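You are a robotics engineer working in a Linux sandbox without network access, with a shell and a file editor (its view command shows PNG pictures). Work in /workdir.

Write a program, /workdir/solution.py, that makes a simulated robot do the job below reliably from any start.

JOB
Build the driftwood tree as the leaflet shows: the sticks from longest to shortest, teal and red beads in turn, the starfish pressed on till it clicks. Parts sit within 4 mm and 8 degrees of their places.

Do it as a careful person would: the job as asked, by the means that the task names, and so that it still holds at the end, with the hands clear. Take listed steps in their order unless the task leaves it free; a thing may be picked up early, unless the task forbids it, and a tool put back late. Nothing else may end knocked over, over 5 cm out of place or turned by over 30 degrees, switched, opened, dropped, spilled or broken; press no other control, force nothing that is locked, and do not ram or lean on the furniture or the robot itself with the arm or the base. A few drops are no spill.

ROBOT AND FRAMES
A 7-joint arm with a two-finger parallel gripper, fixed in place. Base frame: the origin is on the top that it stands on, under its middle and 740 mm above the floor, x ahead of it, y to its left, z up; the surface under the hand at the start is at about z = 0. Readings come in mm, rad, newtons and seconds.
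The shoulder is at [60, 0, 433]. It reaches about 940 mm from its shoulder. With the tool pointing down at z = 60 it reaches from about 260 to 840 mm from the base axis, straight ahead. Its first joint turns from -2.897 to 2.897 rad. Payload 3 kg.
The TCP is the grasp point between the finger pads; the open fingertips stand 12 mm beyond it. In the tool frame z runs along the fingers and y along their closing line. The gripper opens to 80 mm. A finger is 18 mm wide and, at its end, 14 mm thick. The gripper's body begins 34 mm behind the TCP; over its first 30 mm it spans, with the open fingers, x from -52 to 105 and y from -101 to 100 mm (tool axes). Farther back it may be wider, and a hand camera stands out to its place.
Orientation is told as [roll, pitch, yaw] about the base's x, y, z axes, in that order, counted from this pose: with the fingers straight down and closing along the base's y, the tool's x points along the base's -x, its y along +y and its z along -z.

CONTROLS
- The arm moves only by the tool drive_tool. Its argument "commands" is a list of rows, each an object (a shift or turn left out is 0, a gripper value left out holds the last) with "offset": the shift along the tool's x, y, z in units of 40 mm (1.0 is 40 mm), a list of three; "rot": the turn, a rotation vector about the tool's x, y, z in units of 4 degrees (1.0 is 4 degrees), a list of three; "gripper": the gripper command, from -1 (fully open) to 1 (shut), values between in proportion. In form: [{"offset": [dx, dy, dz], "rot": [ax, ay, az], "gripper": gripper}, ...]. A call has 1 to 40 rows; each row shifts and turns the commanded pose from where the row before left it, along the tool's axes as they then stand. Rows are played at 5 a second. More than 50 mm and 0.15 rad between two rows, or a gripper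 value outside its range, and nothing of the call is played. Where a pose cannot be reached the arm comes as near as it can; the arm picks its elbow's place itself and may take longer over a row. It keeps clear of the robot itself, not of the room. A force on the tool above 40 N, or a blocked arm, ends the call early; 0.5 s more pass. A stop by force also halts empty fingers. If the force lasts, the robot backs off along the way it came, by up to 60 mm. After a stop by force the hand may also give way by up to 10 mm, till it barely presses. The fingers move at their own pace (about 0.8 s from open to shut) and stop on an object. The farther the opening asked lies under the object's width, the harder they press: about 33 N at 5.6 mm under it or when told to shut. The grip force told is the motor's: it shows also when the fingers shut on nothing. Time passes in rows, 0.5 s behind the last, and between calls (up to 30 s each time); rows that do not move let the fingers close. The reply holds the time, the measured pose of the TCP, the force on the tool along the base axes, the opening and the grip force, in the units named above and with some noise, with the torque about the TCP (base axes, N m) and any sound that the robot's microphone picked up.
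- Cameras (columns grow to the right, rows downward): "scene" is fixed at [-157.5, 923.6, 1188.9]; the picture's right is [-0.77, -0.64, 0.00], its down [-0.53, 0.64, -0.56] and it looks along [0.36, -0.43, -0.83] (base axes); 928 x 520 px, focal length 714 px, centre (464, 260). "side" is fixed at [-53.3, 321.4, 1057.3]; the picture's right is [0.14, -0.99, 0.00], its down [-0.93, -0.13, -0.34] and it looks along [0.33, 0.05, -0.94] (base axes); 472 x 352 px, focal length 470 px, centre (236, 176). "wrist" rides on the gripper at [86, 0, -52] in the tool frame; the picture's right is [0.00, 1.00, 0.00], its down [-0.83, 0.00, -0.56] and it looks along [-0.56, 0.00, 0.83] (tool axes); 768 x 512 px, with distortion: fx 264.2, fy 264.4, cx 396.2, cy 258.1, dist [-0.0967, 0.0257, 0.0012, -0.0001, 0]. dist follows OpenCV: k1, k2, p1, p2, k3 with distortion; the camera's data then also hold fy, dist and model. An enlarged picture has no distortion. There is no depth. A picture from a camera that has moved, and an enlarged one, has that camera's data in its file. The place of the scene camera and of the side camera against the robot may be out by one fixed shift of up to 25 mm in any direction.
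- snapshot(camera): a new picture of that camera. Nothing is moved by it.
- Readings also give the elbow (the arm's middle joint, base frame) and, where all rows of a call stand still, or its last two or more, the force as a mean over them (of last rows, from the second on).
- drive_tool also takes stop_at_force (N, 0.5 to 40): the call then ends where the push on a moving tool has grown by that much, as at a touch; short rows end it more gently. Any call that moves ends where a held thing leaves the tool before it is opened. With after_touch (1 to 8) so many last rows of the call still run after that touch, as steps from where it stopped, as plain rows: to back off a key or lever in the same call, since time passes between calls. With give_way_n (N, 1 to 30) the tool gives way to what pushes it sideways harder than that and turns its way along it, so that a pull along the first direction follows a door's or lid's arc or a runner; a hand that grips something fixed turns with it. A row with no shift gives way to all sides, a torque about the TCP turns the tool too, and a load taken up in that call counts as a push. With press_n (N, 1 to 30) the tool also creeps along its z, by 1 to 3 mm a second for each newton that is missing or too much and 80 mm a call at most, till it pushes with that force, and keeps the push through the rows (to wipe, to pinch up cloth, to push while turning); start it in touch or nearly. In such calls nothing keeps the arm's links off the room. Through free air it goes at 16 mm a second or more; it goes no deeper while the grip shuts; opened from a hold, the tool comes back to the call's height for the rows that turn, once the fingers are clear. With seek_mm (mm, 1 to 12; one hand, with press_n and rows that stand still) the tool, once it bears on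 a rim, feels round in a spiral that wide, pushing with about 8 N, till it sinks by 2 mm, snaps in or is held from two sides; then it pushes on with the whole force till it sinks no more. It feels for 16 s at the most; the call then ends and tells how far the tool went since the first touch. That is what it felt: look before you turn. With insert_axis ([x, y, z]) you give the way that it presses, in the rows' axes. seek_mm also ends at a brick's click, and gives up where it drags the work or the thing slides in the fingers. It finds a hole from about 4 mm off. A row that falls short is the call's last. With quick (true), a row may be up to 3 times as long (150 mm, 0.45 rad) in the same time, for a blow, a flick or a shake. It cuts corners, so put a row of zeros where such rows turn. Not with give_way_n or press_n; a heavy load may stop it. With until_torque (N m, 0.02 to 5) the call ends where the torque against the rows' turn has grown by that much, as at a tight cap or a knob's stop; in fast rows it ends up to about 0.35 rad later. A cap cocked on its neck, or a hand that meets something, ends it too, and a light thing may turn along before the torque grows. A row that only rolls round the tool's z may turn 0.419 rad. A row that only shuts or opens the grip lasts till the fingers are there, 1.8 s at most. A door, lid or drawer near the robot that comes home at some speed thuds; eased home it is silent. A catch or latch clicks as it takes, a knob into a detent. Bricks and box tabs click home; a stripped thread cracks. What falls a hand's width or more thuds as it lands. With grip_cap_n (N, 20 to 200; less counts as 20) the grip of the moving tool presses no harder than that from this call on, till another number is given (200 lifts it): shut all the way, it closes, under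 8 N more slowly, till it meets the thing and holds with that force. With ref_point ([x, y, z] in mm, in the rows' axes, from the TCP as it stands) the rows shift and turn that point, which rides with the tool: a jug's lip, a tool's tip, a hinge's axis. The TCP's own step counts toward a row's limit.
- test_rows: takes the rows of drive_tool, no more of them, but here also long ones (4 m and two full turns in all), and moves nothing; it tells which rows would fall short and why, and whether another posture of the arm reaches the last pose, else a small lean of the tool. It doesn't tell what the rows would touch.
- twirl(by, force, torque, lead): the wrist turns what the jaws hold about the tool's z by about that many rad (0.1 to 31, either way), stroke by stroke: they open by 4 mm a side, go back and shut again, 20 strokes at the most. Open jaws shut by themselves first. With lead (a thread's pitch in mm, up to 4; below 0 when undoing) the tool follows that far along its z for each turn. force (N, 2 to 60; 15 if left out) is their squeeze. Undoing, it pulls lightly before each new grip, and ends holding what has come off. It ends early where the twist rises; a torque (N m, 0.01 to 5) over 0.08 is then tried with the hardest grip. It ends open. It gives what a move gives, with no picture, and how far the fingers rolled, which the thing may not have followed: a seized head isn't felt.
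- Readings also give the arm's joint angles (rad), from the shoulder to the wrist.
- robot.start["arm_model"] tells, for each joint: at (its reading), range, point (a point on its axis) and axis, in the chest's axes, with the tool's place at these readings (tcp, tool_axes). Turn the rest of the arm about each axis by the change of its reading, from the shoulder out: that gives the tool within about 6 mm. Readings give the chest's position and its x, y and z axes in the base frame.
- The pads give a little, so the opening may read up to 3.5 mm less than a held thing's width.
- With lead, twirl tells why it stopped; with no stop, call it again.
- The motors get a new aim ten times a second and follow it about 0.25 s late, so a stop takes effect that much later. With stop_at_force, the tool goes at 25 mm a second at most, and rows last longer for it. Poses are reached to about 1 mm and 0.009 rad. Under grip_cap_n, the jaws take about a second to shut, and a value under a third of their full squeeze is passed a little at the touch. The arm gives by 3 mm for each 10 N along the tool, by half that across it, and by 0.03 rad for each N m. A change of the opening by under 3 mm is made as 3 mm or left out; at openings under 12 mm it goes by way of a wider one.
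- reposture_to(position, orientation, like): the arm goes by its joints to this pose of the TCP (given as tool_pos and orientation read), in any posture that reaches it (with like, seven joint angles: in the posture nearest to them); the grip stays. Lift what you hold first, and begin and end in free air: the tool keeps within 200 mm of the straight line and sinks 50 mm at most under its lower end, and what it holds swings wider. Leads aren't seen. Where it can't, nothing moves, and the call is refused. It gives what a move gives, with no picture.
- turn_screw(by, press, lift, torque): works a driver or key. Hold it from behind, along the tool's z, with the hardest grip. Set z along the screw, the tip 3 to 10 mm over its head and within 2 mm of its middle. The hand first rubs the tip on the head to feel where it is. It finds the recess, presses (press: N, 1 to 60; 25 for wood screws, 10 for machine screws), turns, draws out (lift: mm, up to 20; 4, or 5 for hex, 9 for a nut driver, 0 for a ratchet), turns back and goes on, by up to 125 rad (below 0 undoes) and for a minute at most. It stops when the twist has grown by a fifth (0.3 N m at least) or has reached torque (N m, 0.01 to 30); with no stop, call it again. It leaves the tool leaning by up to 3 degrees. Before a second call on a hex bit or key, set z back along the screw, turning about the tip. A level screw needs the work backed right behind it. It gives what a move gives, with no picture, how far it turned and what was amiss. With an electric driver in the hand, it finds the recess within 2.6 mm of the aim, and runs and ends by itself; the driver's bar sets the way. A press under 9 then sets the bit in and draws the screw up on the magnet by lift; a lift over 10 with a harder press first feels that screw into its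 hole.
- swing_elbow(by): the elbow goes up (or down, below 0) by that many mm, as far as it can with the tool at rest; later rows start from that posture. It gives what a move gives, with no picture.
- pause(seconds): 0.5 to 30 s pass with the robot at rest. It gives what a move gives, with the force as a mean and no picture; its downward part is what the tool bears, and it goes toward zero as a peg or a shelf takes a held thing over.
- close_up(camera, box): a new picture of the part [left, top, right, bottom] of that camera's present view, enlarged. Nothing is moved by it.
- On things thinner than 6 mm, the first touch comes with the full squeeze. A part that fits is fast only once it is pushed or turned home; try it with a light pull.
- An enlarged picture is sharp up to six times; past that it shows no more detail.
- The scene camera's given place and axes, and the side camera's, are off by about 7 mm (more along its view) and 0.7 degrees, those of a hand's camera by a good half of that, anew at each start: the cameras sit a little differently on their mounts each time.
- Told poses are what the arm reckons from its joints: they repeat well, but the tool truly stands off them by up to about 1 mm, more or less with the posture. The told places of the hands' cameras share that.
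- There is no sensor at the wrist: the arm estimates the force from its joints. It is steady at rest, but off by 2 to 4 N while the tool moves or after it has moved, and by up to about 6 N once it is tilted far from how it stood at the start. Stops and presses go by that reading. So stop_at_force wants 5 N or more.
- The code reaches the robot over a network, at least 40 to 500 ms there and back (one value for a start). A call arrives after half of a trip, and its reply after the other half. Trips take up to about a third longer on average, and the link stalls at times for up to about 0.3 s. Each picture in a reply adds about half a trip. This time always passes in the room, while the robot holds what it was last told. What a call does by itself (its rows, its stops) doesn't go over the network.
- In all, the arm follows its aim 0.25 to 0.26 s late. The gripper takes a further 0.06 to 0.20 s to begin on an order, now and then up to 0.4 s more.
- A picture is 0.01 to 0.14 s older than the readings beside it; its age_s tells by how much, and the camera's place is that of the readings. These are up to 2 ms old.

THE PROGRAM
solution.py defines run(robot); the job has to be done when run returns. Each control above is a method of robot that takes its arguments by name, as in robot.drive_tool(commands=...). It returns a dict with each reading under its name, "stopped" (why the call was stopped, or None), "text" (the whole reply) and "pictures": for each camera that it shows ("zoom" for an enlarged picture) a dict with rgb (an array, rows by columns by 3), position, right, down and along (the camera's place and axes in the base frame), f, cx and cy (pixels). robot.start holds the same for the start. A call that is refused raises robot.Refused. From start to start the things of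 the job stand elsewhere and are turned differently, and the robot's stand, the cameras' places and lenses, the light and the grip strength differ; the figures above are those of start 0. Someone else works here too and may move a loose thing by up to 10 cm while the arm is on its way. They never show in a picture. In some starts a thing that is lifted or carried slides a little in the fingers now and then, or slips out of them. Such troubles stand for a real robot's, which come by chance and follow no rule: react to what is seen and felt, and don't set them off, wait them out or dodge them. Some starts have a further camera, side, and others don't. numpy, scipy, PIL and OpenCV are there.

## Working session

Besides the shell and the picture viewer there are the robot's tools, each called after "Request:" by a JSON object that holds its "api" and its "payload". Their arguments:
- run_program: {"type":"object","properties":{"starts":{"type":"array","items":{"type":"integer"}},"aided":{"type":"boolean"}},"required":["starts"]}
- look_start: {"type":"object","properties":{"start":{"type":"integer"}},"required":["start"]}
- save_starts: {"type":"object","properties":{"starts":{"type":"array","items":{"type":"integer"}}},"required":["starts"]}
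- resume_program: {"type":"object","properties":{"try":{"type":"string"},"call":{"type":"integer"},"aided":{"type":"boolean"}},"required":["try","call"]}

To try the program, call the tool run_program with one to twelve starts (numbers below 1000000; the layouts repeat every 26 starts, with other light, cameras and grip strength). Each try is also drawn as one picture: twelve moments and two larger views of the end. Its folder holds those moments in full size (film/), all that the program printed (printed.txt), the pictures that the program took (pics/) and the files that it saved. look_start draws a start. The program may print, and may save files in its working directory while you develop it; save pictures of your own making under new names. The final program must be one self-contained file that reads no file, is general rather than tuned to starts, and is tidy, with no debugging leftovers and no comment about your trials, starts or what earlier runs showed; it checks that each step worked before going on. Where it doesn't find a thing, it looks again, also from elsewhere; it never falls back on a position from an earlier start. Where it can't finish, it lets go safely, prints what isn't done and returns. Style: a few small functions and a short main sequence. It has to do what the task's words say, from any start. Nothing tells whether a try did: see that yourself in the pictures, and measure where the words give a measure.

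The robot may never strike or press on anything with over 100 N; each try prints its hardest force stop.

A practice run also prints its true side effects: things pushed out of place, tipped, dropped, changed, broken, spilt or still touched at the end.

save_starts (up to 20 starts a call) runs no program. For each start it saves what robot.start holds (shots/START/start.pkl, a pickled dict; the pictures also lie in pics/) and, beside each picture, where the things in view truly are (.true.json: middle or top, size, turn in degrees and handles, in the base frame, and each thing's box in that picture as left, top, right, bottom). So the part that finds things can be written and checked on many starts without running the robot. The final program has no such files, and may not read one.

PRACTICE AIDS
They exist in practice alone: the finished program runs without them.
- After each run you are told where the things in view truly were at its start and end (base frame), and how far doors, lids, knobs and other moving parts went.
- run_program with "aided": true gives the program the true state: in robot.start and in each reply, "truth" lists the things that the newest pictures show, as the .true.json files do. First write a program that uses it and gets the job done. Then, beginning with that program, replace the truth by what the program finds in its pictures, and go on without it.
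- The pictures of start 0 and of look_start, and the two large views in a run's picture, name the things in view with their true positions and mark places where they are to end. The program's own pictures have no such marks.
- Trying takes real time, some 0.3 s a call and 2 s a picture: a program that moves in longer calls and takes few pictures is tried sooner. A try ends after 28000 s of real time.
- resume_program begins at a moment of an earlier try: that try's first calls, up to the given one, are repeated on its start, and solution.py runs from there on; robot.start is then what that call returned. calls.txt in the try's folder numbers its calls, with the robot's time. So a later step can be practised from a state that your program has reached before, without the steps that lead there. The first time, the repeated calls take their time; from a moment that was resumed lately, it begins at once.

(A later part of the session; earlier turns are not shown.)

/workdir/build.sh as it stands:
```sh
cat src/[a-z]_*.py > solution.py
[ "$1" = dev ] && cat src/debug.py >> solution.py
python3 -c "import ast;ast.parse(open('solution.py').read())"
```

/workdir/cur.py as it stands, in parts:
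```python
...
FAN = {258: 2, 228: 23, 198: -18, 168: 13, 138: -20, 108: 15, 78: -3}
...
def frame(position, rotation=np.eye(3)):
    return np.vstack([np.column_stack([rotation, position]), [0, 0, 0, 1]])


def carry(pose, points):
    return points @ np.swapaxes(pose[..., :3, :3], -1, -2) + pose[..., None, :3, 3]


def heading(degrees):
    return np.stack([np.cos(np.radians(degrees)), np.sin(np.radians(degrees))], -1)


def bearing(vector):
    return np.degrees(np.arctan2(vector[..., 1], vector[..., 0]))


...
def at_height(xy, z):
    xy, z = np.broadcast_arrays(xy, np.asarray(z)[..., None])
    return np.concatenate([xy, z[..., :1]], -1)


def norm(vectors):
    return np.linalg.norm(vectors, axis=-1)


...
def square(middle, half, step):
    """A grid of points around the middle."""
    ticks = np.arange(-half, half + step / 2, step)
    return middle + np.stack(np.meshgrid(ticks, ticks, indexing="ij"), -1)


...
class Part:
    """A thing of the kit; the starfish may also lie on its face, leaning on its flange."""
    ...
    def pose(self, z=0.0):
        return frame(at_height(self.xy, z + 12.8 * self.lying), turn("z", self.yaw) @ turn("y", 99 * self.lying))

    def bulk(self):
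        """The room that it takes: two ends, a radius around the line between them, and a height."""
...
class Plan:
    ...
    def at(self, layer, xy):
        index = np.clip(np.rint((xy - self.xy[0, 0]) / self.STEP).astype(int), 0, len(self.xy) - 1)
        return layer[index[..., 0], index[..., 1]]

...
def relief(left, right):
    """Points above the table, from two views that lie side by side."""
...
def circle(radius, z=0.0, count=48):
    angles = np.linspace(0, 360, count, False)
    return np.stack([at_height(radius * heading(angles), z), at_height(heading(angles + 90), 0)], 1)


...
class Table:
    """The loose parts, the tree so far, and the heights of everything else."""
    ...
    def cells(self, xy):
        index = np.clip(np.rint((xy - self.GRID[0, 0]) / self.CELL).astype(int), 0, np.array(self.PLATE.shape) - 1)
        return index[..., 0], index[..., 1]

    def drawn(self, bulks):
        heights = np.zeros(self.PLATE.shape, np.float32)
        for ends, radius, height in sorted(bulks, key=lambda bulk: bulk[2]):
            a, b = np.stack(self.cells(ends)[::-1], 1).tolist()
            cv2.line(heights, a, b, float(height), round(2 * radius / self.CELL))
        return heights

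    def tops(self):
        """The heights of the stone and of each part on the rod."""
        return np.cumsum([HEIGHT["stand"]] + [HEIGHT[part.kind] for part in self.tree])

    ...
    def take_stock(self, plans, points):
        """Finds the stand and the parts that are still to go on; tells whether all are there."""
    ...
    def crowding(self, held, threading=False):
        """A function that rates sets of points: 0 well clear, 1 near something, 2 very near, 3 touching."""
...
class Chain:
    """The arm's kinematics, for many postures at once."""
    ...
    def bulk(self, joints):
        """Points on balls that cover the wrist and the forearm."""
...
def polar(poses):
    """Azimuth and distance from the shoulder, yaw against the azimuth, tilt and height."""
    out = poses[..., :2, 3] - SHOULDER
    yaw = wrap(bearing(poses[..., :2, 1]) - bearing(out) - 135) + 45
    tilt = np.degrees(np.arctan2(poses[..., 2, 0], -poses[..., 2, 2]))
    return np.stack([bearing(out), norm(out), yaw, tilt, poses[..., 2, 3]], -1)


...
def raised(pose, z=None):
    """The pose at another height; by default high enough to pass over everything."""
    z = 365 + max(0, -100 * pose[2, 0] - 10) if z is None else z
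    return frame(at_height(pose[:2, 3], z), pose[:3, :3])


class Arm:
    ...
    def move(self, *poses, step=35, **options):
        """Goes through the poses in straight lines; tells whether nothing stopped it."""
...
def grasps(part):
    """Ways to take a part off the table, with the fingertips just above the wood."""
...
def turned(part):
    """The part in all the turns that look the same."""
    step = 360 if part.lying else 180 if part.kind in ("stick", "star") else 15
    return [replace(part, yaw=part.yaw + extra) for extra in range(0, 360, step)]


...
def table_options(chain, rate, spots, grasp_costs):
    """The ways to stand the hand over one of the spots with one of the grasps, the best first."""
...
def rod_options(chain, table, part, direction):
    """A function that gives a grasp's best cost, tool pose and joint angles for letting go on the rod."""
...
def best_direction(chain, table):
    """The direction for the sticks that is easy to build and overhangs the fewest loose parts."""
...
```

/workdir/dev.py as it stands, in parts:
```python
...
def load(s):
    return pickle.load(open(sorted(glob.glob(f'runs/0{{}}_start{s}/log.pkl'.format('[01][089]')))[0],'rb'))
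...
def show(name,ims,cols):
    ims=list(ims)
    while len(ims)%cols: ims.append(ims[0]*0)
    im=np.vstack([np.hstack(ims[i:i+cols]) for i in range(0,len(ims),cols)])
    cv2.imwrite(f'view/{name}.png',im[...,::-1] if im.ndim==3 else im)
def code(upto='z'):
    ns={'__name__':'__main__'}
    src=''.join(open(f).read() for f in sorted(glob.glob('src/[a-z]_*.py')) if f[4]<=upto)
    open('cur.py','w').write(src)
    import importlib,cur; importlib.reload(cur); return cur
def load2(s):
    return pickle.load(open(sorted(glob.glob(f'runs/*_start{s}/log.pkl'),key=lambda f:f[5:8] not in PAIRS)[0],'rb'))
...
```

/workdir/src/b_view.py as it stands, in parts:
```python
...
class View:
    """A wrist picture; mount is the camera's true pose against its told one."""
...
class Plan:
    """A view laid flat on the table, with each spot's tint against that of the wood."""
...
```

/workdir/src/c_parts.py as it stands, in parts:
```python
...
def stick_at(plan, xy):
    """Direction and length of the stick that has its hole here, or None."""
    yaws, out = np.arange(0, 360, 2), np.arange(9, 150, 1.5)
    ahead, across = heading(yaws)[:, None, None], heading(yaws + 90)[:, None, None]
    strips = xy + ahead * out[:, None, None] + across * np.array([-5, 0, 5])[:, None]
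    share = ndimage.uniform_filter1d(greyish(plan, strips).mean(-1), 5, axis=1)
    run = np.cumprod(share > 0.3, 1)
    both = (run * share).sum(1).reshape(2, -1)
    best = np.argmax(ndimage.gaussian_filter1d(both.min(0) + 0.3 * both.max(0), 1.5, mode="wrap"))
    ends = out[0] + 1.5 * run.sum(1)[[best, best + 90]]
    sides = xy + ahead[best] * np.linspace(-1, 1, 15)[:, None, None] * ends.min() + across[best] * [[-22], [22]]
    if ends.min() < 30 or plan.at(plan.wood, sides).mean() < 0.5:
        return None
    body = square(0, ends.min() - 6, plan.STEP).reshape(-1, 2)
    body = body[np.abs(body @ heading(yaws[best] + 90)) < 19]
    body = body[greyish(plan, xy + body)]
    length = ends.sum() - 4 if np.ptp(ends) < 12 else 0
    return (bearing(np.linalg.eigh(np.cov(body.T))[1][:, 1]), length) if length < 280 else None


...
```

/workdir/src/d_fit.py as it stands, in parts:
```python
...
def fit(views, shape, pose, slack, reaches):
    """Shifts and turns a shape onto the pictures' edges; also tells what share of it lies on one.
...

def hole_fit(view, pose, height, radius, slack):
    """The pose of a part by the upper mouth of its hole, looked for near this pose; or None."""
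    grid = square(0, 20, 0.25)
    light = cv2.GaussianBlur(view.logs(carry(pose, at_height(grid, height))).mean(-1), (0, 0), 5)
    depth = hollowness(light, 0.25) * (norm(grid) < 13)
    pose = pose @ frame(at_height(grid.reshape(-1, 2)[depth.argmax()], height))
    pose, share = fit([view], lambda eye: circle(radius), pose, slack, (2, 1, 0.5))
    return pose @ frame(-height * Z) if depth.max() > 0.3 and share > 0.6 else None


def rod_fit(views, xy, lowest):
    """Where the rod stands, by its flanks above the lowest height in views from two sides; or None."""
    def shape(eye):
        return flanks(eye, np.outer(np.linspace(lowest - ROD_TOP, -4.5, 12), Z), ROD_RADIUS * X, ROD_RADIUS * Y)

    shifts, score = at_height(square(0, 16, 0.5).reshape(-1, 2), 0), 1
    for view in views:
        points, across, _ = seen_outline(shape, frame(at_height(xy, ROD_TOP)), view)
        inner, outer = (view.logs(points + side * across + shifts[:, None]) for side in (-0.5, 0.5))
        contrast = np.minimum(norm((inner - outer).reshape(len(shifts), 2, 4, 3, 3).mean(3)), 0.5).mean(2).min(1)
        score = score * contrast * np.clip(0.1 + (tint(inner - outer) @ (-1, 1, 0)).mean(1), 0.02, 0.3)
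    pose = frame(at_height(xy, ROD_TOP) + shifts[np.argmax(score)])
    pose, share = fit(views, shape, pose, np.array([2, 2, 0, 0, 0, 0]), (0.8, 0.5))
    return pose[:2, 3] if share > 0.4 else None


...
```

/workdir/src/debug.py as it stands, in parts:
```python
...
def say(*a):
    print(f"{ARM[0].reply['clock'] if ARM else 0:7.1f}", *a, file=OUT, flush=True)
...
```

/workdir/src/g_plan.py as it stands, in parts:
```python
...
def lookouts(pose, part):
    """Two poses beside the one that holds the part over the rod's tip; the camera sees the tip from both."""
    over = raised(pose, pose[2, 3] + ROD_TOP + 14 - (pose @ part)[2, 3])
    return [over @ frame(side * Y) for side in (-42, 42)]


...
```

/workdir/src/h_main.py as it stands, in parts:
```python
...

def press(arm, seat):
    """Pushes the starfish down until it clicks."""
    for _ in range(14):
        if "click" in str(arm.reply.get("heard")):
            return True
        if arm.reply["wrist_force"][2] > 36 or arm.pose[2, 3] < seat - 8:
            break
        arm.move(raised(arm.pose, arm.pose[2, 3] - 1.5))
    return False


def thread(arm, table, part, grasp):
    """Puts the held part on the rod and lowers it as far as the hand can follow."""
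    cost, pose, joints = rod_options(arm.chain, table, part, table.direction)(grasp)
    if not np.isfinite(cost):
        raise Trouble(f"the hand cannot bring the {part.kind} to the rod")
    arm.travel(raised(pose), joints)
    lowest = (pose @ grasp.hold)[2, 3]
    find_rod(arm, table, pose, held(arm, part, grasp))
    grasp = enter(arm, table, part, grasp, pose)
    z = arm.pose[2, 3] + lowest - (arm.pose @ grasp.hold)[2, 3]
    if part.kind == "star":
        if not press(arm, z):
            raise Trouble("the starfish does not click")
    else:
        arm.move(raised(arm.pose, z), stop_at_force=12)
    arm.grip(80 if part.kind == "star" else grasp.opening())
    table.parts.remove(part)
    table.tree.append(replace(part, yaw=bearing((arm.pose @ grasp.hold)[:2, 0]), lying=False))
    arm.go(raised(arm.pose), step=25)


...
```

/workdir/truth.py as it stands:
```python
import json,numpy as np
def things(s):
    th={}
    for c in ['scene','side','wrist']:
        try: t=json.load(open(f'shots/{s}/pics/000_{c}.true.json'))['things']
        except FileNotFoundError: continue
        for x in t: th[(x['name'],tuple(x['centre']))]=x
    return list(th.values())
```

```bash
cd /workdir && python3 - <<'E'
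import re
p='src/c_parts.py'; s=open(p).read()
s=s.replace("""    length = ends.sum() - 4 if np.ptp(ends) < 12 else 0
""","""    beyond = xy + heading(yaws[best + 90 * ends.argmax()]) * (ends.max() + np.array([[7], [10], [13]]))
    length = (ends.sum() if np.ptp(ends) < 12 else 2 * ends.max()) - 4 if plan.at(plan.wood, beyond).any() else 0
""")
open(p,'w').write(s)
E
cat > t.py <<'E'
import os; os.environ['OMP_NUM_THREADS']='1'
import dev,pickle,time,numpy as np,sys
from multiprocessing import Pool
C=dev.code()
def one(s):
    parts,stand,clutter=pickle.load(open(f'view/table{s}.pkl','rb'))
    T=C.Table(); T.parts,T.stand,T.clutter=parts,stand,clutter
    ch=C.Chain(pickle.load(open(f'shots/{s}/start.pkl','rb')))
    t=time.time(); T.direction=C.best_direction(ch,T)
    out=[f'{s}: stand {np.round(stand.xy)} dir {T.direction} ({time.time()-t:.1f}s)']
    for kind,length in C.STEPS:
        t=time.time()
        f=[p for p in T.parts if (p.kind,p.length)==(kind,length)]
        if not f: out.append(f'  {kind}{length} missing'); T.tree.append(C.Part(kind,stand.xy,0,length)); continue
        part=min(f,key=lambda p:C.norm(p.xy-T.stand.xy))
        best=C.rod_options(ch,T,part,T.direction)
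        gc=[(g,best(g)[0]) for g in C.grasps(part) if not g.blind]
        o=next(C.table_options(ch,T.crowding(part),C.turned(part),gc),None)
        if o is None:
            o2=next(C.table_options(ch,T.crowding(part),C.turned(part),[(g,0) for g in C.grasps(part)]),None)
            out.append(f'  {kind}{length} {np.round(part.xy)} NO DIRECT; rod ok {sum(np.isfinite(c) for g,c in gc)}; blind {o2 is not None} ({time.time()-t:.1f}s)')
            yaw=T.direction+C.FAN.get(length,0)
        else:
            spot,g,way,j=o; c,pose,_=best(g); yaw=C.bearing((pose@g.hold)[:2,0])
            if len(sys.argv)>2: out.append(f'  {kind}{length} {np.round(part.xy)} pick {np.round(C.polar(way[0]))} off {np.linalg.inv(g.hold)[0,3]:.0f} rodcost {c:.1f} {np.round(C.polar(pose))} drop {(pose@g.hold)[2,3]-T.tops()[-1]:.0f} ({time.time()-t:.1f}s)')
        T.parts.remove(part); T.tree.append(C.replace(part,yaw=yaw,lying=False))
    return '\n'.join(out)
for r in Pool(2).imap(one,eval(sys.argv[1])): print(r,flush=True)
E
python3 t.py '[0,1]' v
```

```text
0: stand [311. 331.] dir 60 (8.7s)
  trunk0 [200. 174.] NO DIRECT; rod ok 6; blind False (0.8s)
  stick258 [225. 441.] pick [ 77. 445. 110.  35.  17.] off 63 rodcost 0.0 [ 54. 478.   8.  35.  80.] drop 1 (1.0s)
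  teal0 [282. 161.] pick [ 36. 274.  39.   0.  14.] off -0 rodcost 2.2 [ 53. 416.   7.   0. 247.] drop 155 (0.5s)
  stick228 missing
  red0 [190. 341.] pick [ 69. 365.  66.  40.  17.] off -0 rodcost 0.9 [ 53. 416.   7.  40. 185.] drop 62 (0.5s)
  stick198 [386. 585.] pick [ 62. 706.  16.  15.  16.] off 38 rodcost 0.8 [ 52. 453. -10.  15. 192.] drop 57 (0.9s)
  teal0 [375. 158.] pick [ 27. 352. -12.  35.  17.] off -0 rodcost 1.3 [ 53. 416.   7.  35. 244.] drop 93 (0.5s)
  stick168 [424. 358.] NO DIRECT; rod ok 24; blind False (0.6s)
  red0 [444. 169.] pick [ 24. 419.  21.   0.  14.] off -0 rodcost 1.0 [ 53. 416.   7.   0. 247.] drop 71 (0.5s)
  stick138 [287. -13.] pick [ -1. 264.  13.   0.  14.] off 38 rodcost 0.1 [ 52. 453. -12.   0. 198.] drop 9 (0.5s)
  teal0 [ 78. 322.] pick [ 87. 322.   3.  40.  17.] off -0 rodcost 0.0 [ 53. 416.   7.  40. 208.] drop 1 (0.5s)
  stick108 [217. 636.] pick [ 77. 666.  41.  25.  16.] off 14 rodcost 0.0 [ 54. 429.  21.  25. 221.] drop 1 (0.6s)
  red0 [386.  72.] pick [ 12. 334.   3.  40.  17.] off -0 rodcost 0.0 [ 53. 416.   7.  40. 236.] drop 1 (0.5s)
  stick78 [484. -38.] pick [ -5. 426. -64.  35.  17.] off -0 rodcost 0.0 [ 53. 416.   4.  35. 250.] drop 1 (0.5s)
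  teal0 [482. 114.] pick [ 15. 437. -90.  40.  17.] off -0 rodcost 0.0 [ 53. 416.   7.  40. 265.] drop 1 (0.5s)
  star0 [ 232. -161.] NO DIRECT; rod ok 3; blind True (0.4s)
1: stand [ 97. 386.] dir 72 (9.3s)
  trunk0 [243.  29.] pick [  9. 186.   6.  40.  17.] off -0 rodcost 1.9 [ 85. 388. -13.  40. 185.] drop 133 (0.5s)
  stick258 [214. 557.] pick [ 69. 599. -67.  35.  17.] off 63 rodcost 0.0 [ 83. 450.  -9.  35.  80.] drop 1 (1.0s)
  teal0 [215. 435.] pick [ 70. 462. -25.  40.  17.] off -0 rodcost 1.3 [ 85. 388. -13.  40. 185.] drop 90 (0.5s)
  stick228 [248. 130.] pick [ 27. 281. -30.  35.  17.] off 63 rodcost 0.0 [ 86. 450.   9.  35. 109.] drop 1 (1.0s)
  red0 [400. 275.] pick [ 39. 438. 126.  25.  16.] off -0 rodcost 1.8 [ 85. 388. -13.  25. 246.] drop 124 (0.5s)
  stick198 [186. 741.] pick [ 84. 714. 126.  35.  17.] off 63 rodcost 0.0 [ 80. 443. -26.  35. 137.] drop 1 (0.9s)
  teal0 [186. 261.] pick [ 64. 290. -64.  40.  17.] off -0 rodcost 0.5 [ 85. 388. -13.  40. 185.] drop 34 (0.5s)
  stick168 [342. 456.] pick [ 62. 489. -40.   0.  14.] off -60 rodcost 0.1 [ 85. 448. 180.   0. 162.] drop 1 (0.9s)
  red0 [394. 214.] pick [ 33. 397. 117.  45.  17.] off 0 rodcost 0.0 [ 85. 388. -13.  45. 181.] drop 1 (0.5s)
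  stick138 [437. 117.] pick [  15.  389. -114.   35.   17.] off 14 rodcost 0.0 [ 83. 400. -31.  35. 193.] drop 1 (0.6s)
  teal0 [307. 211.] pick [ 41. 325.   4.  40.  17.] off -0 rodcost 0.0 [ 85. 388. -13.  40. 208.] drop 1 (0.5s)
  stick108 [312. 635.] pick [ 67. 691. -57.  25.  16.] off 14 rodcost 0.0 [ 85. 402.   2.  25. 221.] drop 1 (0.6s)
  red0 [191.  44.] pick [ 19. 138. -34.  45.  17.] off 0 rodcost 0.0 [ 85. 388. -13.  45. 236.] drop 1 (0.4s)
  stick78 [357.  -2.] pick [ -0. 298. -84.  35.  17.] off -0 rodcost 0.0 [ 85. 388. -16.  35. 250.] drop 1 (0.4s)
  teal0 [401. 363.] pick [ 47. 498. 118.  25.  16.] off -0 rodcost 0.0 [ 85. 388. -13.  25. 264.] drop 1 (0.4s)
  star0 [362. 316.] pick [ 49. 423. 121.   9.  15.] off -6 rodcost 0.1 [ 84. 387.  78. -90. 285.] drop 0 (0.5s)
```

```bash
cd /workdir && sh build.sh dev && echo ok
```

```text
ok
```

Request:
{"api": "run_program", "payload": {"starts": [1]}}

```text
start 1: the program ran to its end; ended at 151 s after 57 calls; force stops 0; side effects: drift trunk is still touched; picture: runs/011_start1/film.png
truly, at the start (base frame, mm): stone tree stand middle [94.0, 386.0, 137.0], turned -163.0 degrees; trunk piece middle [243.0, 29.0, 14.0], turned -63.0 degrees; driftwood stick middle [214.0, 557.0, 8.0], turned 0.0 degrees; teal bead middle [307.0, 211.0, 7.0], turned -78.0 degrees; driftwood stick middle [248.0, 131.0, 8.0], turned -2.0 degrees; red bead middle [191.0, 44.0, 7.0], turned 65.0 degrees; driftwood stick middle [186.0, 742.0, 8.0], turned -153.0 degrees; teal bead middle [401.0, 363.0, 7.0], turned 134.0 degrees; driftwood stick middle [342.0, 456.0, 8.0], turned -156.0 degrees; red bead middle [394.0, 214.0, 7.0], turned 91.0 degrees; driftwood stick middle [437.0, 117.0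, 8.0], turned -101.0 degrees; teal bead middle [215.0, 435.0, 7.0], turned 175.0 degrees; driftwood stick middle [312.0, 635.0, 8.0], turned 13.0 degrees; red bead middle [401.0, 275.0, 7.0], turned -144.0 degrees; driftwood stick middle [357.0, -2.0, 8.0], turned -87.0 degrees; teal bead middle [186.0, 261.0, 7.0], turned 14.0 degrees
truly, at the end (base frame, mm): stone tree stand middle [94.0, 386.0, 137.0], turned -163.0 degrees; trunk piece middle [55.0, 402.0, 303.0], turned -5.0 degrees; driftwood stick middle [214.0, 557.0, 8.0], turned 0.0 degrees; teal bead middle [307.0, 211.0, 7.0], turned -78.0 degrees; driftwood stick middle [248.0, 131.0, 8.0], turned -2.0 degrees; red bead middle [191.0, 44.0, 7.0], turned 65.0 degrees; driftwood stick middle [186.0, 742.0, 8.0], turned -153.0 degrees; teal bead middle [401.0, 363.0, 7.0], turned 134.0 degrees; driftwood stick middle [342.0, 456.0, 8.0], turned -156.0 degrees; red bead middle [394.0, 214.0, 7.0], turned 91.0 degrees; driftwood stick middle [437.0, 117.0, 8.0], turned -101.0 degrees; teal bead middle [215.0, 435.0, 7.0], turned 175.0 degrees; driftwood stick middle [312.0, 635.0, 8.0], turned 13.0 degrees; red bead middle [401.0, 275.0, 7.0], turned -144.0 degrees; driftwood stick middle [357.0, -2.0, 8.0], turned -87.0 degrees; teal bead middle [186.0, 261.0, 7.0], turned 14.0 degrees
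return thread(arm, table, part, grasp)
  File "solution.py", line 1097, in g
    r = f(*a, **k)
  File "solution.py", line 1035, in thread
    find_rod(arm, table, pose, held(arm, part, grasp))
    ~~~~~~~~^^^^^^^^^^^^^^^^^^^^^^^^^^^^^^^^^^^^^^^^^^
  File "solution.py", line 999, in find_rod
    raise Trouble("the rod is not where it was seen")
<run_path>.Trouble: the rod is not where it was seen
```

```bash
cd /workdir && cat runs/011_start1/debug.txt | head -50; cat runs/011_start1/calls.txt | cut -c1-150 | tail -32; cat > lg.py <<'E'
import pickle,cv2,numpy as np,glob,sys
def log(run):
    L=pickle.load(open(glob.glob(f'runs/{run}*/log.pkl')[0] if '_' not in run else f'runs/{run}/log.pkl','rb'))
    return L
def view(C,L,i):
    p,gap,mount,pose=L['views'][i]; p=dict(p); p['rgb']=cv2.imdecode(p['rgb'],1); return C.View(p,gap,mount)
def overlay(L,i,w=480):
    p=L['views'][i][0]; im=cv2.imdecode(p['rgb'],1).copy()
    for c in L['calls']:
        if c[0]=='fit' and c[1]-c[2]<i<=c[1]:
            for u,v in c[5][i-c[1]+c[2]-1]: cv2.circle(im,(int(u*8),int(v*8)),12,(0,255,0),-1,cv2.LINE_AA,3)
    im=cv2.resize(im,(w,w*2//3),interpolation=cv2.INTER_AREA); cv2.putText(im,str(i),(5,20),0,.6,(255,255,0),2); return im
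if __name__=='__main__':
    import dev
    L=log(sys.argv[1]); ids=list(eval(sys.argv[2])); cols=int(sys.argv[3]) if len(sys.argv)>3 else 3
    dev.show('a',[overlay(L,i,1440//max(cols,2)) for i in ids],cols)
E
python3 lg.py 011_start1 'range(13,19)'
```

```text
   82.0 true_mount () -> <pose [ 0.6 -4.8  2.2] [ 175. -180.]> [1.2s, view 13]
   82.0 star_in () -> <star [362.9 317.6] 170 lying> [10.9s, view 13]
   82.0 stock True <stand [ 94.4 388.9] 0> <trunk [243.4  29.9] 0> <stick258 [212.9 557.9] 2> <teal [185.6 261.6] 0> <stick228 [247.7 131.1] -3> <red [191.1  44.7] 0> <stick198 [185.3 742.7] 29> <teal [307.1 212. ] 0> <stick168 [341.7 457.5] 24> <red [393.8 215.6] 0> <stick138 [437.7 117.9] 81> <teal [214.4 435.8] 0> <stick108 [311.2 636.7] 11> <red [400.6 276.2] 0> <stick78 [358.2  -1.6] -84> <teal [400.9 364.2] 0> <star [362.9 317.6] 170 lying>
   82.0 survey () -> None [34.4s, view 13]
   82.0 best_direction () -> 72 [7.6s, view 13]
  121.0 look_at (<trunk [243.2  30. ] 0>) -> None [0.8s, view 14]
  126.0 first_reachable () -> (<trunk [243.2  30. ] 15>, <grasp at [-0.   0.  16.8] rv [ 0. 40.  0.] w 31.0 r 4.00>, (<pose [243.2  30.   16.8] [ 6. 40.]>, <pose [243.2  30.   50. ] [ 6. 40.]>, <pose [297.4  38.8  53. ] [ 6. 40.]>, <pose [405.4  56.5 216.8] [ 6. 40.]>, <pose [405.4  56.5 365. ] [ 6. 40.]>)) [0.3s, view 14]
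  129.4    fit share 1.00 shift [0.24 0.14 4.13] turn [0. 0. 0.]
  129.4 measured (<trunk [243.2  30. ] 0>, <trunk [243.2  30. ] 15>) -> <trunk [243.   29.2] 15> [0.1s, view 15]
  140.9 pick (<trunk [243.2  30. ] 0>) -> <grasp at [-0.3 -0.2 16.7] rv [ 0. 40. -0.] w 30.0 r 4.09> [0.5s, view 15]
  148.2    fit share 1.00 shift [0.61 0.68 0.95] turn [0. 0. 0.]
  148.2 held (<trunk [243.2  30. ] 0>) -> <grasp at [-0.4 -0.1 15.7] rv [ 0. 40. -0.] w 30.0 r 4.09> [0.1s, view 16]
  151.2    fit share 0.00 shift [0. 0. 0.] turn [0. 0. 0.]
  151.2 rod_fit () -> None [0.1s, view 18]
  151.2 thread TROUBLE the rod is not where it was seen
  151.2 add TROUBLE the rod is not where it was seen
  151.2 Traceback (most recent call last):
  File "solution.py", line 1130, in run
    _run(robot)
    ~~~~^^^^^^^
  File "solution.py", line 1073, in run
    add(arm, table, *STEPS[len(table.tree)])
    ~~~^^^^^^^^^^^^^^^^^^^^^^^^^^^^^^^^^^^^^
  File "solution.py", line 1097, in g
    r = f(*a, **k)
  File "solution.py", line 1059, in add
    return thread(arm, table, part, grasp)
  File "solution.py", line 1097, in g
    r = f(*a, **k)
  File "solution.py", line 1035, in thread
    find_rod(arm, table, pose, held(arm, part, grasp))
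    ~~~~~~~~^^^^^^^^^^^^^^^^^^^^^^^^^^^^^^^^^^^^^^^^^^
  File "solution.py", line 999, in find_rod
    raise Trouble("the rod is not where it was seen")
<run_path>.Trouble: the rod is not where it was seen

26 57.9 s snapshot
27 66.8 s drive_tool
28 71.0 s drive_tool
29 72.6 s reposture_to
30 72.7 s snapshot
31 73.9 s drive_tool
32 74.0 s snapshot
33 80.7 s drive_tool
34 80.8 s snapshot
35 82.0 s drive_tool
36 82.1 s snapshot
37 119.2 s drive_tool
38 121.0 s reposture_to
39 121.2 s snapshot
40 126.0 s drive_tool
41 126.2 s test_rows
42 127.0 s drive_tool
43 129.4 s drive_tool
44 129.6 s close_up
45 130.9 s drive_tool
46 132.2 s drive_tool
47 133.3 s drive_tool
48 135.3 s drive_tool
49 136.5 s drive_tool
50 140.9 s drive_tool
51 146.3 s drive_tool
52 148.2 s reposture_to
53 148.3 s close_up
54 149.7 s drive_tool
55 149.9 s close_up
56 151.2 s drive_tool
57 151.3 s close_up
```

View /workdir/view/a.png

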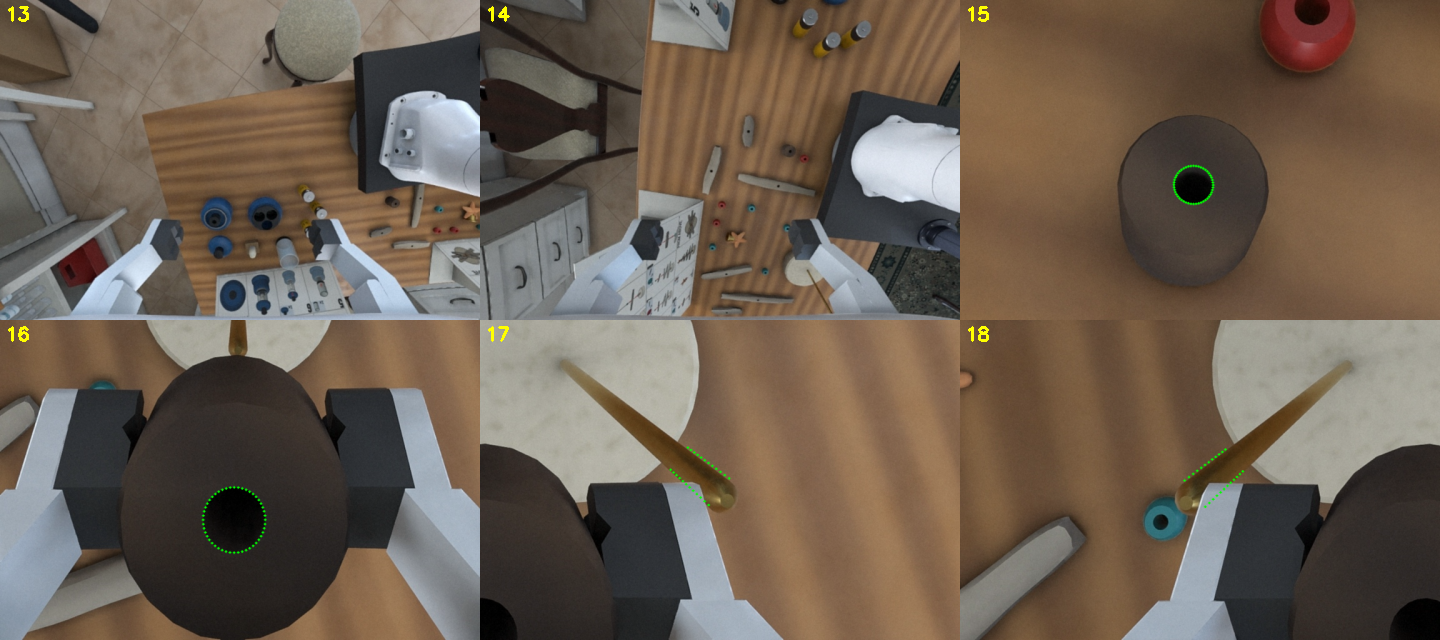

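```bash
cd /workdir && python3 - <<'E'
p='src/g_plan.py'; s=open(p).read()
s=s.replace("for side in (-42, 42)]","for side in (-58, 58)]")
open(p,'w').write(s)
E
sh build.sh dev
```

```text
(no output)
```

Request:
{"api": "run_program", "payload": {"starts": [1]}}

```text
start 1: the program ran to its end; ended at 245 s after 119 calls; force stops 0; side effects: drift bead is still touched; picture: runs/012_start1/film.png
truly, at the start (base frame, mm): stone tree stand middle [94.0, 386.0, 137.0], turned -163.0 degrees; trunk piece middle [243.0, 29.0, 14.0], turned -63.0 degrees; driftwood stick middle [214.0, 557.0, 8.0], turned 0.0 degrees; teal bead middle [307.0, 211.0, 7.0], turned -78.0 degrees; driftwood stick middle [248.0, 131.0, 8.0], turned -2.0 degrees; red bead middle [191.0, 44.0, 7.0], turned 65.0 degrees; driftwood stick middle [186.0, 742.0, 8.0], turned -153.0 degrees; teal bead middle [401.0, 363.0, 7.0], turned 134.0 degrees; driftwood stick middle [342.0, 456.0, 8.0], turned -156.0 degrees; red bead middle [394.0, 214.0, 7.0], turned 91.0 degrees; driftwood stick middle [437.0, 117.0, 8.0], turned -101.0 degrees; teal bead middle [215.0, 435.0, 7.0], turned 175.0 degrees; driftwood stick middle [312.0, 635.0, 8.0], turned 13.0 degrees; red bead middle [401.0, 275.0, 7.0], turned -144.0 degrees; driftwood stick middle [357.0, -2.0, 8.0], turned -87.0 degrees; teal bead middle [186.0, 261.0, 7.0], turned 14.0 degrees
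truly, at the end (base frame, mm): stone tree stand middle [94.0, 386.0, 137.0], turned -163.0 degrees; trunk piece middle [94.0, 386.0, 49.0], turned 5.0 degrees; driftwood stick middle [93.0, 386.0, 71.0], turned 74.0 degrees; teal bead middle [307.0, 211.0, 7.0], turned -78.0 degrees; driftwood stick middle [248.0, 131.0, 8.0], turned -2.0 degrees; red bead middle [191.0, 44.0, 7.0], turned 65.0 degrees; driftwood stick middle [186.0, 742.0, 8.0], turned -153.0 degrees; teal bead middle [401.0, 363.0, 7.0], turned 134.0 degrees; driftwood stick middle [342.0, 456.0, 8.0], turned -156.0 degrees; red bead middle [394.0, 214.0, 7.0], turned 91.0 degrees; driftwood stick middle [437.0, 117.0, 8.0], turned -101.0 degrees; teal bead middle [94.0, 386.0, 354.0], turned -158.0 degrees; driftwood stick middle [312.0, 635.0, 8.0], turned 13.0 degrees; red bead middle [401.0, 275.0, 7.0], turned -144.0 degrees; driftwood stick middle [357.0, -2.0, 8.0], turned -87.0 degrees; teal bead middle [186.0, 261.0, 7.0], turned 14.0 degrees
p)
  File "solution.py", line 1097, in g
    r = f(*a, **k)
  File "solution.py", line 1035, in thread
    find_rod(arm, table, pose, held(arm, part, grasp))
                               ~~~~^^^^^^^^^^^^^^^^^^
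  File "solution.py", line 1097, in g
    r = f(*a, **k)
  File "solution.py", line 987, in held
    raise Trouble(f"the {part.kind} has slipped")
<run_path>.Trouble: the teal has slipped
```

```bash
cd /workdir; tail -n +6 runs/012_start1/debug.txt | grep -v first_reach | cut -c1-190 | head -70
```

```text
  121.8 look_at (<trunk [243.5  30.3] 0>) -> None [0.7s, view 14]
  129.9    fit share 1.00 shift [ 0.37 -0.02  4.52] turn [0. 0. 0.]
  129.9 measured (<trunk [243.5  30.3] 0>, <trunk [243.5  30.3] 15>) -> <trunk [243.1  28.7] 15> [0.1s, view 15]
  142.2 pick (<trunk [243.5  30.3] 0>) -> <grasp at [-0.7  0.5 16.6] rv [-0.2 40.  -0.1] w 30.0 r 4.10> [0.4s, view 15]
  149.4    fit share 1.00 shift [0.43 0.85 0.45] turn [0. 0. 0.]
  149.4 held (<trunk [243.5  30.3] 0>) -> <grasp at [-1.1  0.4 16.2] rv [-0.2 40.  -0.1] w 30.0 r 4.10> [0.1s, view 16]
  152.6    fit share 0.92 shift [0.27 0.21 0.  ] turn [0. 0. 0.]
  152.6 rod_fit () -> [ 93.78 386.06] [0.2s, view 18]
  152.6    fit share 1.00 shift [0.36 1.11 0.13] turn [0. 0. 0.]
  152.6 held (<trunk [243.5  30.3] 0>) -> <grasp at [-0.8  1.  16.5] rv [-0.2 40.  -0.1] w 30.0 r 4.10> [0.1s, view 19]
  158.8 enter (<trunk [243.5  30.3] 0>) -> <grasp at [-0.8  1.  16.5] rv [-0.2 40.  -0.1] w 30.0 r 4.10> [0.1s, view 19]
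  162.1    reply None thud [92.6, 385.5, 242.0] [-0.2, 0.5, -1.0] 42.5 []
  163.7 thread (<trunk [243.5  30.3] 0>) -> None [0.7s, view 19]
  163.7 add (trunk) -> None [2.2s, view 19]
  167.8 look_at (<stick258 [213.6 557.4] -178>) -> None [0.5s, view 20]
  178.5    fit share 1.00 shift [1.74 0.28 4.75] turn [0. 0. 0.]
  178.5 measured (<stick258 [213.6 557.4] -178>, <stick258 [213.6 557.4] 2>) -> <stick258 [213.4 557.1] 2> [0.1s, view 21]
  191.1 pick (<stick258 [213.6 557.4] -178>) -> <grasp at [63.2  0.7 16.8] rv [-0.1 34.6 -0.1] w 24.4 r 4.10> [0.5s, view 21]
  194.0    fit share 0.96 shift [0.25 2.49 0.6 ] turn [0. 0. 0.]
  194.0 held (<stick258 [213.6 557.4] -178>) -> <grasp at [63.2  0.  16.2] rv [-0.1 34.6 -0.1] w 24.4 r 4.10> [0.2s, view 22]
  197.3    fit share 1.00 shift [ 1.1  -0.22  0.  ] turn [0. 0. 0.]
  197.3 rod_fit () -> [ 93.38 386.33] [0.2s, view 24]
  197.3    fit share 0.98 shift [0.27 2.2  0.5 ] turn [0. 0. 0.]
  197.3 held (<stick258 [213.6 557.4] -178>) -> <grasp at [63.2  1.1 16.3] rv [-0.1 34.6 -0.1] w 24.4 r 4.10> [0.1s, view 25]
  203.5 enter (<stick258 [213.6 557.4] -178>) -> <grasp at [63.2  1.1 16.3] rv [-0.1 34.6 -0.1] w 24.4 r 4.10> [0.1s, view 25]
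  216.7 thread (<stick258 [213.6 557.4] -178>) -> None [0.7s, view 25]
  216.7 add (stick) -> None [2.1s, view 25]
  220.6 look_at (<teal [214.6 435.7] 0>) -> None [0.7s, view 26]
  230.2    fit share 1.00 shift [ 0.49 -0.39  3.98] turn [0. 0. 0.]
  230.2 measured (<teal [214.6 435.7] 0>, <teal [214.6 435.7] 45>) -> <teal [215.4 434.3] 45> [0.1s, view 27]
  242.8 pick (<teal [214.6 435.7] 0>) -> <grasp at [ 0.7 -0.7 16.5] rv [-0.1 39.9 -0.1] w 21.1 r 4.09> [0.4s, view 27]
  244.8    fit share 0.12 shift [-1.86 -0.15  0.31] turn [0. 0. 0.]
  244.8 held TROUBLE the teal has slipped
  244.8 thread TROUBLE the teal has slipped
  244.8 add TROUBLE the teal has slipped
  244.8 Traceback (most recent call last):
  File "solution.py", line 1130, in run
    _run(robot)
    ~~~~^^^^^^^
  File "solution.py", line 1073, in run
    add(arm, table, *STEPS[len(table.tree)])
    ~~~^^^^^^^^^^^^^^^^^^^^^^^^^^^^^^^^^^^^^
  File "solution.py", line 1097, in g
    r = f(*a, **k)
  File "solution.py", line 1059, in add
    return thread(arm, table, part, grasp)
  File "solution.py", line 1097, in g
    r = f(*a, **k)
  File "solution.py", line 1035, in thread
    find_rod(arm, table, pose, held(arm, part, grasp))
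                               ~~~~^^^^^^^^^^^^^^^^^^
  File "solution.py", line 1097, in g
    r = f(*a, **k)
  File "solution.py", line 987, in held
    raise Trouble(f"the {part.kind} has slipped")
<run_path>.Trouble: the teal has slipped
```

```bash
cd /workdir && python3 lg.py 012_start1 '[17,18,21,22,23,24,26,27,28]'
```

```text
(no output)
```

View /workdir/view/a.png

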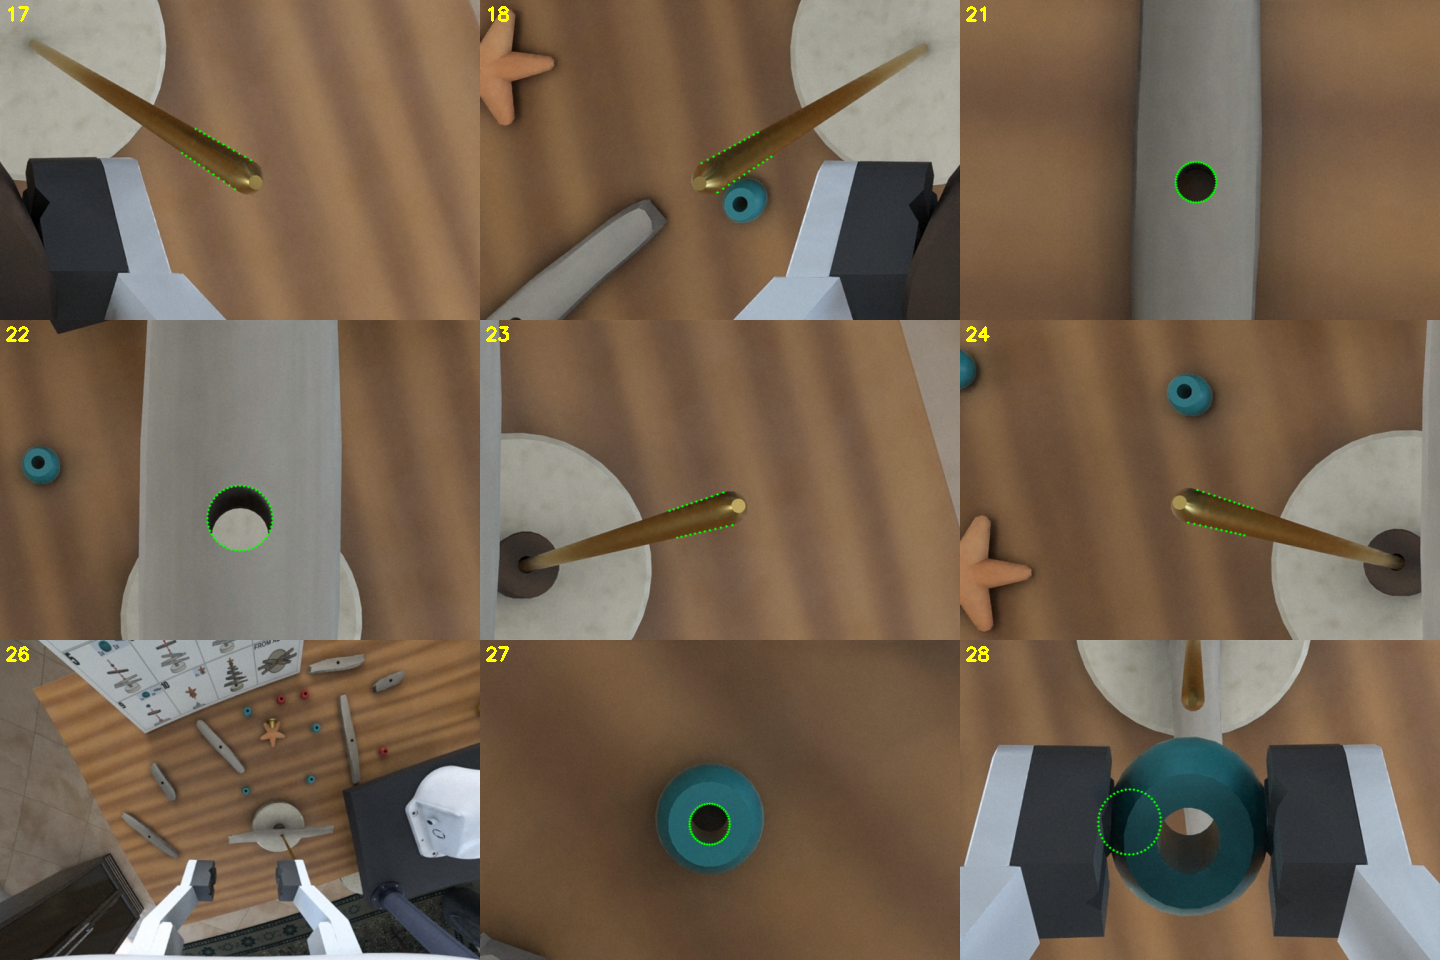

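```bash
cd /workdir && python3 - <<'E'
p='src/d_fit.py'; s=open(p).read()
a=s.index('def hole_fit'); b=s.index('def rod_fit')
s=s[:a]+'''def hole_fit(view, pose, height, radius, slack):
    """The pose of a part by the upper mouth of its hole, looked for near this pose; or None."""
    grid = square(0, 22, 0.3)
    logs = cv2.GaussianBlur(view.logs(carry(pose, at_height(grid, height))), (0, 0), 1)
    inner, outer = (np.array([np.roll(logs, shift, (0, 1)) for shift in np.rint(r * heading(np.arange(0, 360, 15)) / 0.3).astype(int)])
                    for r in (radius - 0.9, radius + 0.9))
    apart, uneven = (np.minimum(norm(ring - outer.mean(0)), 0.5).mean(0) for ring in (inner, outer))
    score = (apart - uneven) * (norm(grid) < 16)
    pose = pose @ frame(at_height(grid.reshape(-1, 2)[score.argmax()], height))
    pose, share = fit([view], lambda eye: circle(radius), pose, slack, (1.2, 0.8, 0.5))
    return pose @ frame(-height * Z) if score.max() > 0.1 and share > 0.6 else None


'''+s[b:]
open(p,'w').write(s)

p='src/h_main.py'; s=open(p).read()
a=s.index('def press'); b=s.index('def thread')
s=s[:a]+'''def press(arm, seat):
    """Pushes the starfish down until it clicks."""
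    arm.move(raised(arm.pose, seat - 3), step=2, stop_at_force=6)
    z = arm.pose[2, 3]
    while z > seat - 10 and arm.reply["wrist_force"][2] < 34:
        if "click" in str(arm.reply.get("heard")):
            return True
        z -= 0.8
        arm.move(raised(arm.pose, z))
        say("   press", arm.reply["tool_pos"], arm.reply["wrist_force"], arm.reply["torque"], z, seat)
    return False


'''+s[b:]
open(p,'w').write(s)
E
cat > t2.py <<'E'
import dev,lg,numpy as np
C=dev.code()
L=lg.log('012_start1')
for c in L['calls']:
    if c[2]==1:
        i=c[1]; v=lg.view(C,L,i); h={15:28,16:28,19:28,28:13.2,27:13.2}.get(i,15)
        p=c[4]@C.frame(-h*C.Z)
        r=C.hole_fit(v,p,h,4.09,np.array([3,3,2,0,0,0])); print(i,None if r is None else np.round((r-p)[:3,3],2))
E
python3 t2.py; sh build.sh dev
```

```text
15 [-1.16 -0.16 -3.59]
16 [-0.02 -0.04  0.1 ]
19 [-0.01 -0.04  0.11]
21 [-0.36 -0.05 -3.98]
22 [0.01 0.02 0.12]
25 [0.01 0.05 0.26]
27 [ 0.59  0.57 -4.22]
28 [-6.75  4.33  0.76]
```

```bash
cd /workdir && for d in runs/010_start* runs/011* runs/012*; do echo $d $(stat -c %y $d/calls.txt $d/film.png $d/log.pkl $d/pics/* | cut -c12-19 | sort | sed -n '1p;$p') $(tail -1 $d/calls.txt); done; du -sh runs/012_start1; df -h . | tail -1; ls runs/012_start1 runs/012_start1/pics | head -30; awk '{d=$2-p; p=$2; t[$4]+=d; n[$4]++} END{for(k in t) print k,n[k],t[k]}' runs/012_start1/calls.txt
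```

```text
runs/010_start0 00:00:00 07:29:55 30 24.2 s snapshot
runs/010_start1 00:00:00 07:29:27 30 31.1 s snapshot
runs/010_start10 00:00:00 07:30:12 30 31.6 s snapshot
runs/010_start11 00:00:00 07:28:51 30 29.5 s snapshot
runs/010_start2 00:00:00 07:28:55 30 27.4 s snapshot
runs/010_start3 00:00:00 07:29:36 30 29.9 s snapshot
runs/010_start4 00:00:00 07:29:27 30 26.7 s snapshot
runs/010_start5 00:00:00 07:28:51 30 28.9 s snapshot
runs/010_start6 00:00:00 07:30:06 30 26.8 s snapshot
runs/010_start7 00:00:00 07:30:05 30 27.8 s snapshot
runs/010_start8 00:00:00 07:29:30 30 27.0 s snapshot
runs/010_start9 00:00:00 07:29:03 30 32.6 s snapshot
runs/011_start1 00:00:00 08:16:32 57 151.3 s close_up
runs/012_start1 00:00:00 08:23:28 119 244.9 s close_up
29M	runs/012_start1
/dev/vda        252G  2.2G   79G   3% /
runs/012_start1:
calls.txt
debug.txt
film
film.png
log.pkl
pics
printed.txt
solution.py

runs/012_start1/pics:
000_scene.json
000_scene.png
000_side.json
000_side.png
000_wrist.json
000_wrist.png
006_wrist.json
006_wrist.png
008_wrist.json
008_wrist.png
014_wrist.json
014_wrist.png
016_wrist.json
016_wrist.png
019_wrist.json
019_wrist.png
021_wrist.json
021_wrist.png
027_wrist.json
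drive_tool 81 230.9
reposture_to 6 9.5
snapshot 17 2.1
close_up 12 2.1
test_rows 3 0.3
```

```bash
cd /workdir && cat > t2.py <<'E'
import os; os.environ['OMP_NUM_THREADS']='1'
import dev,pickle,numpy as np,sys
from multiprocessing import Pool
C=dev.code()
def one(s):
    pics=dev.load2(s); M=pickle.load(open(f'view/mount{s}.pkl','rb'))
    V=[C.View(p,80,M) for r,p in pics]
    T=C.Table(); ok=T.take_stock([C.Plan(v) for v in V],np.concatenate([C.relief(a,b) for a,b in zip(V[::2],V[1::2])]))
    pickle.dump((T.parts,T.stand,T.clutter),open(f'view/table{s}.pkl','wb')); return s,ok
print(Pool(2).map(one,[0,9]))
E
python3 t2.py; python3 t.py 'range(12)'
```

```text
[(0, False), (9, False)]
0: stand [310. 331.] dir 60 (8.7s)
  trunk0 [200. 174.] NO DIRECT; rod ok 6; blind False (1.4s)
  stick228 missing
  stick168 [423. 358.] NO DIRECT; rod ok 24; blind False (1.0s)
  star0 [ 232. -159.] NO DIRECT; rod ok 3; blind False (1.0s)
1: stand [ 97. 386.] dir 72 (9.9s)
2: stand [300. 301.] dir 24 (8.9s)
  teal0 [429. 245.] NO DIRECT; rod ok 6; blind False (0.5s)
  stick168 [320. 405.] NO DIRECT; rod ok 24; blind False (0.6s)
3: stand [310. 395.] dir 24 (9.9s)
  red0 [156. 238.] NO DIRECT; rod ok 6; blind False (0.4s)
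  star0 [113. 398.] NO DIRECT; rod ok 3; blind True (0.4s)
4: stand [ 142. -408.] dir 72 (12.5s)
  star0 [ 383. -702.] NO DIRECT; rod ok 3; blind True (0.6s)
5: stand [368. 183.] dir 120 (9.4s)
  stick78 [ 193. -137.] NO DIRECT; rod ok 9; blind False (0.4s)
  star0 [ 445. -156.] NO DIRECT; rod ok 3; blind False (0.4s)
6: stand [ 356. -325.] dir 36 (10.3s)
7: stand [405. 279.] dir 48 (9.4s)
  stick78 [779. 343.] NO DIRECT; rod ok 12; blind False (0.4s)
  star0 [811. 167.] NO DIRECT; rod ok 3; blind True (0.4s)
8: stand [460.  28.] dir 156 (8.5s)
  stick168 [553.  89.] NO DIRECT; rod ok 24; blind False (0.6s)
  red0 [241.   8.] NO DIRECT; rod ok 6; blind False (5.8s)
  star0 [ 485. -131.] NO DIRECT; rod ok 3; blind False (0.3s)
9: stand [524.   1.] dir 96 (7.1s)
  stick198 missing
  star0 [ 460. -186.] NO DIRECT; rod ok 3; blind False (0.3s)
10: stand [ 311. -285.] dir 120 (8.7s)
  trunk0 [ 314. -461.] NO DIRECT; rod ok 6; blind False (0.5s)
  red0 [ 260. -414.] NO DIRECT; rod ok 6; blind False (0.4s)
  red0 [ 381. -426.] NO DIRECT; rod ok 6; blind False (0.4s)
  star0 [ 215. -424.] NO DIRECT; rod ok 3; blind False (0.4s)
11: stand [396.  44.] dir 0 (8.7s)
  teal0 [524. -11.] NO DIRECT; rod ok 6; blind False (0.4s)
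  teal0 [446. -90.] NO DIRECT; rod ok 6; blind False (0.4s)
  red0 [ 385. -141.] NO DIRECT; rod ok 6; blind False (0.4s)
```

```bash
cd /workdir && cat > maps.py <<'E'
import dev,pickle,numpy as np,sys,cv2
C=dev.code()
def draw(parts,stand,clutter,title,sc=0.8):
    T=C.Table(); h=clutter
    im=np.zeros(h.shape+(3,),np.uint8)+40
    col=cv2.applyColorMap(np.uint8(np.clip(h/300*255,0,255)),cv2.COLORMAP_JET)[...,::-1]
    im[h>0]=col[h>0]; im[T.PLATE]=(0,0,0)
    for p in parts+[stand]:
        im[T.drawn([p.bulk()])>0]={'teal':(0,200,200),'red':(255,60,60),'star':(255,160,120),'trunk':(140,90,40)}.get(p.kind,(220,220,220))
    c=np.mean([p.xy for p in parts],0); i,j=T.cells(c); i=np.clip(i,200,500); j=np.clip(j,220,800)
    im=np.ascontiguousarray(im[i-200:i+200,j-220:j+220][::-1,::-1]); im=cv2.resize(im,None,fx=sc,fy=sc,interpolation=cv2.INTER_AREA)
    cv2.putText(im,title,(5,20),0,.7,(255,255,255),2); return im
if __name__=='__main__':
    dev.show('a',[draw(*pickle.load(open(f'view/table{s}.pkl','rb')),str(s)) for s in eval(sys.argv[1])],4)
E
python3 maps.py 'range(12)'
```

```text
(no output)
```

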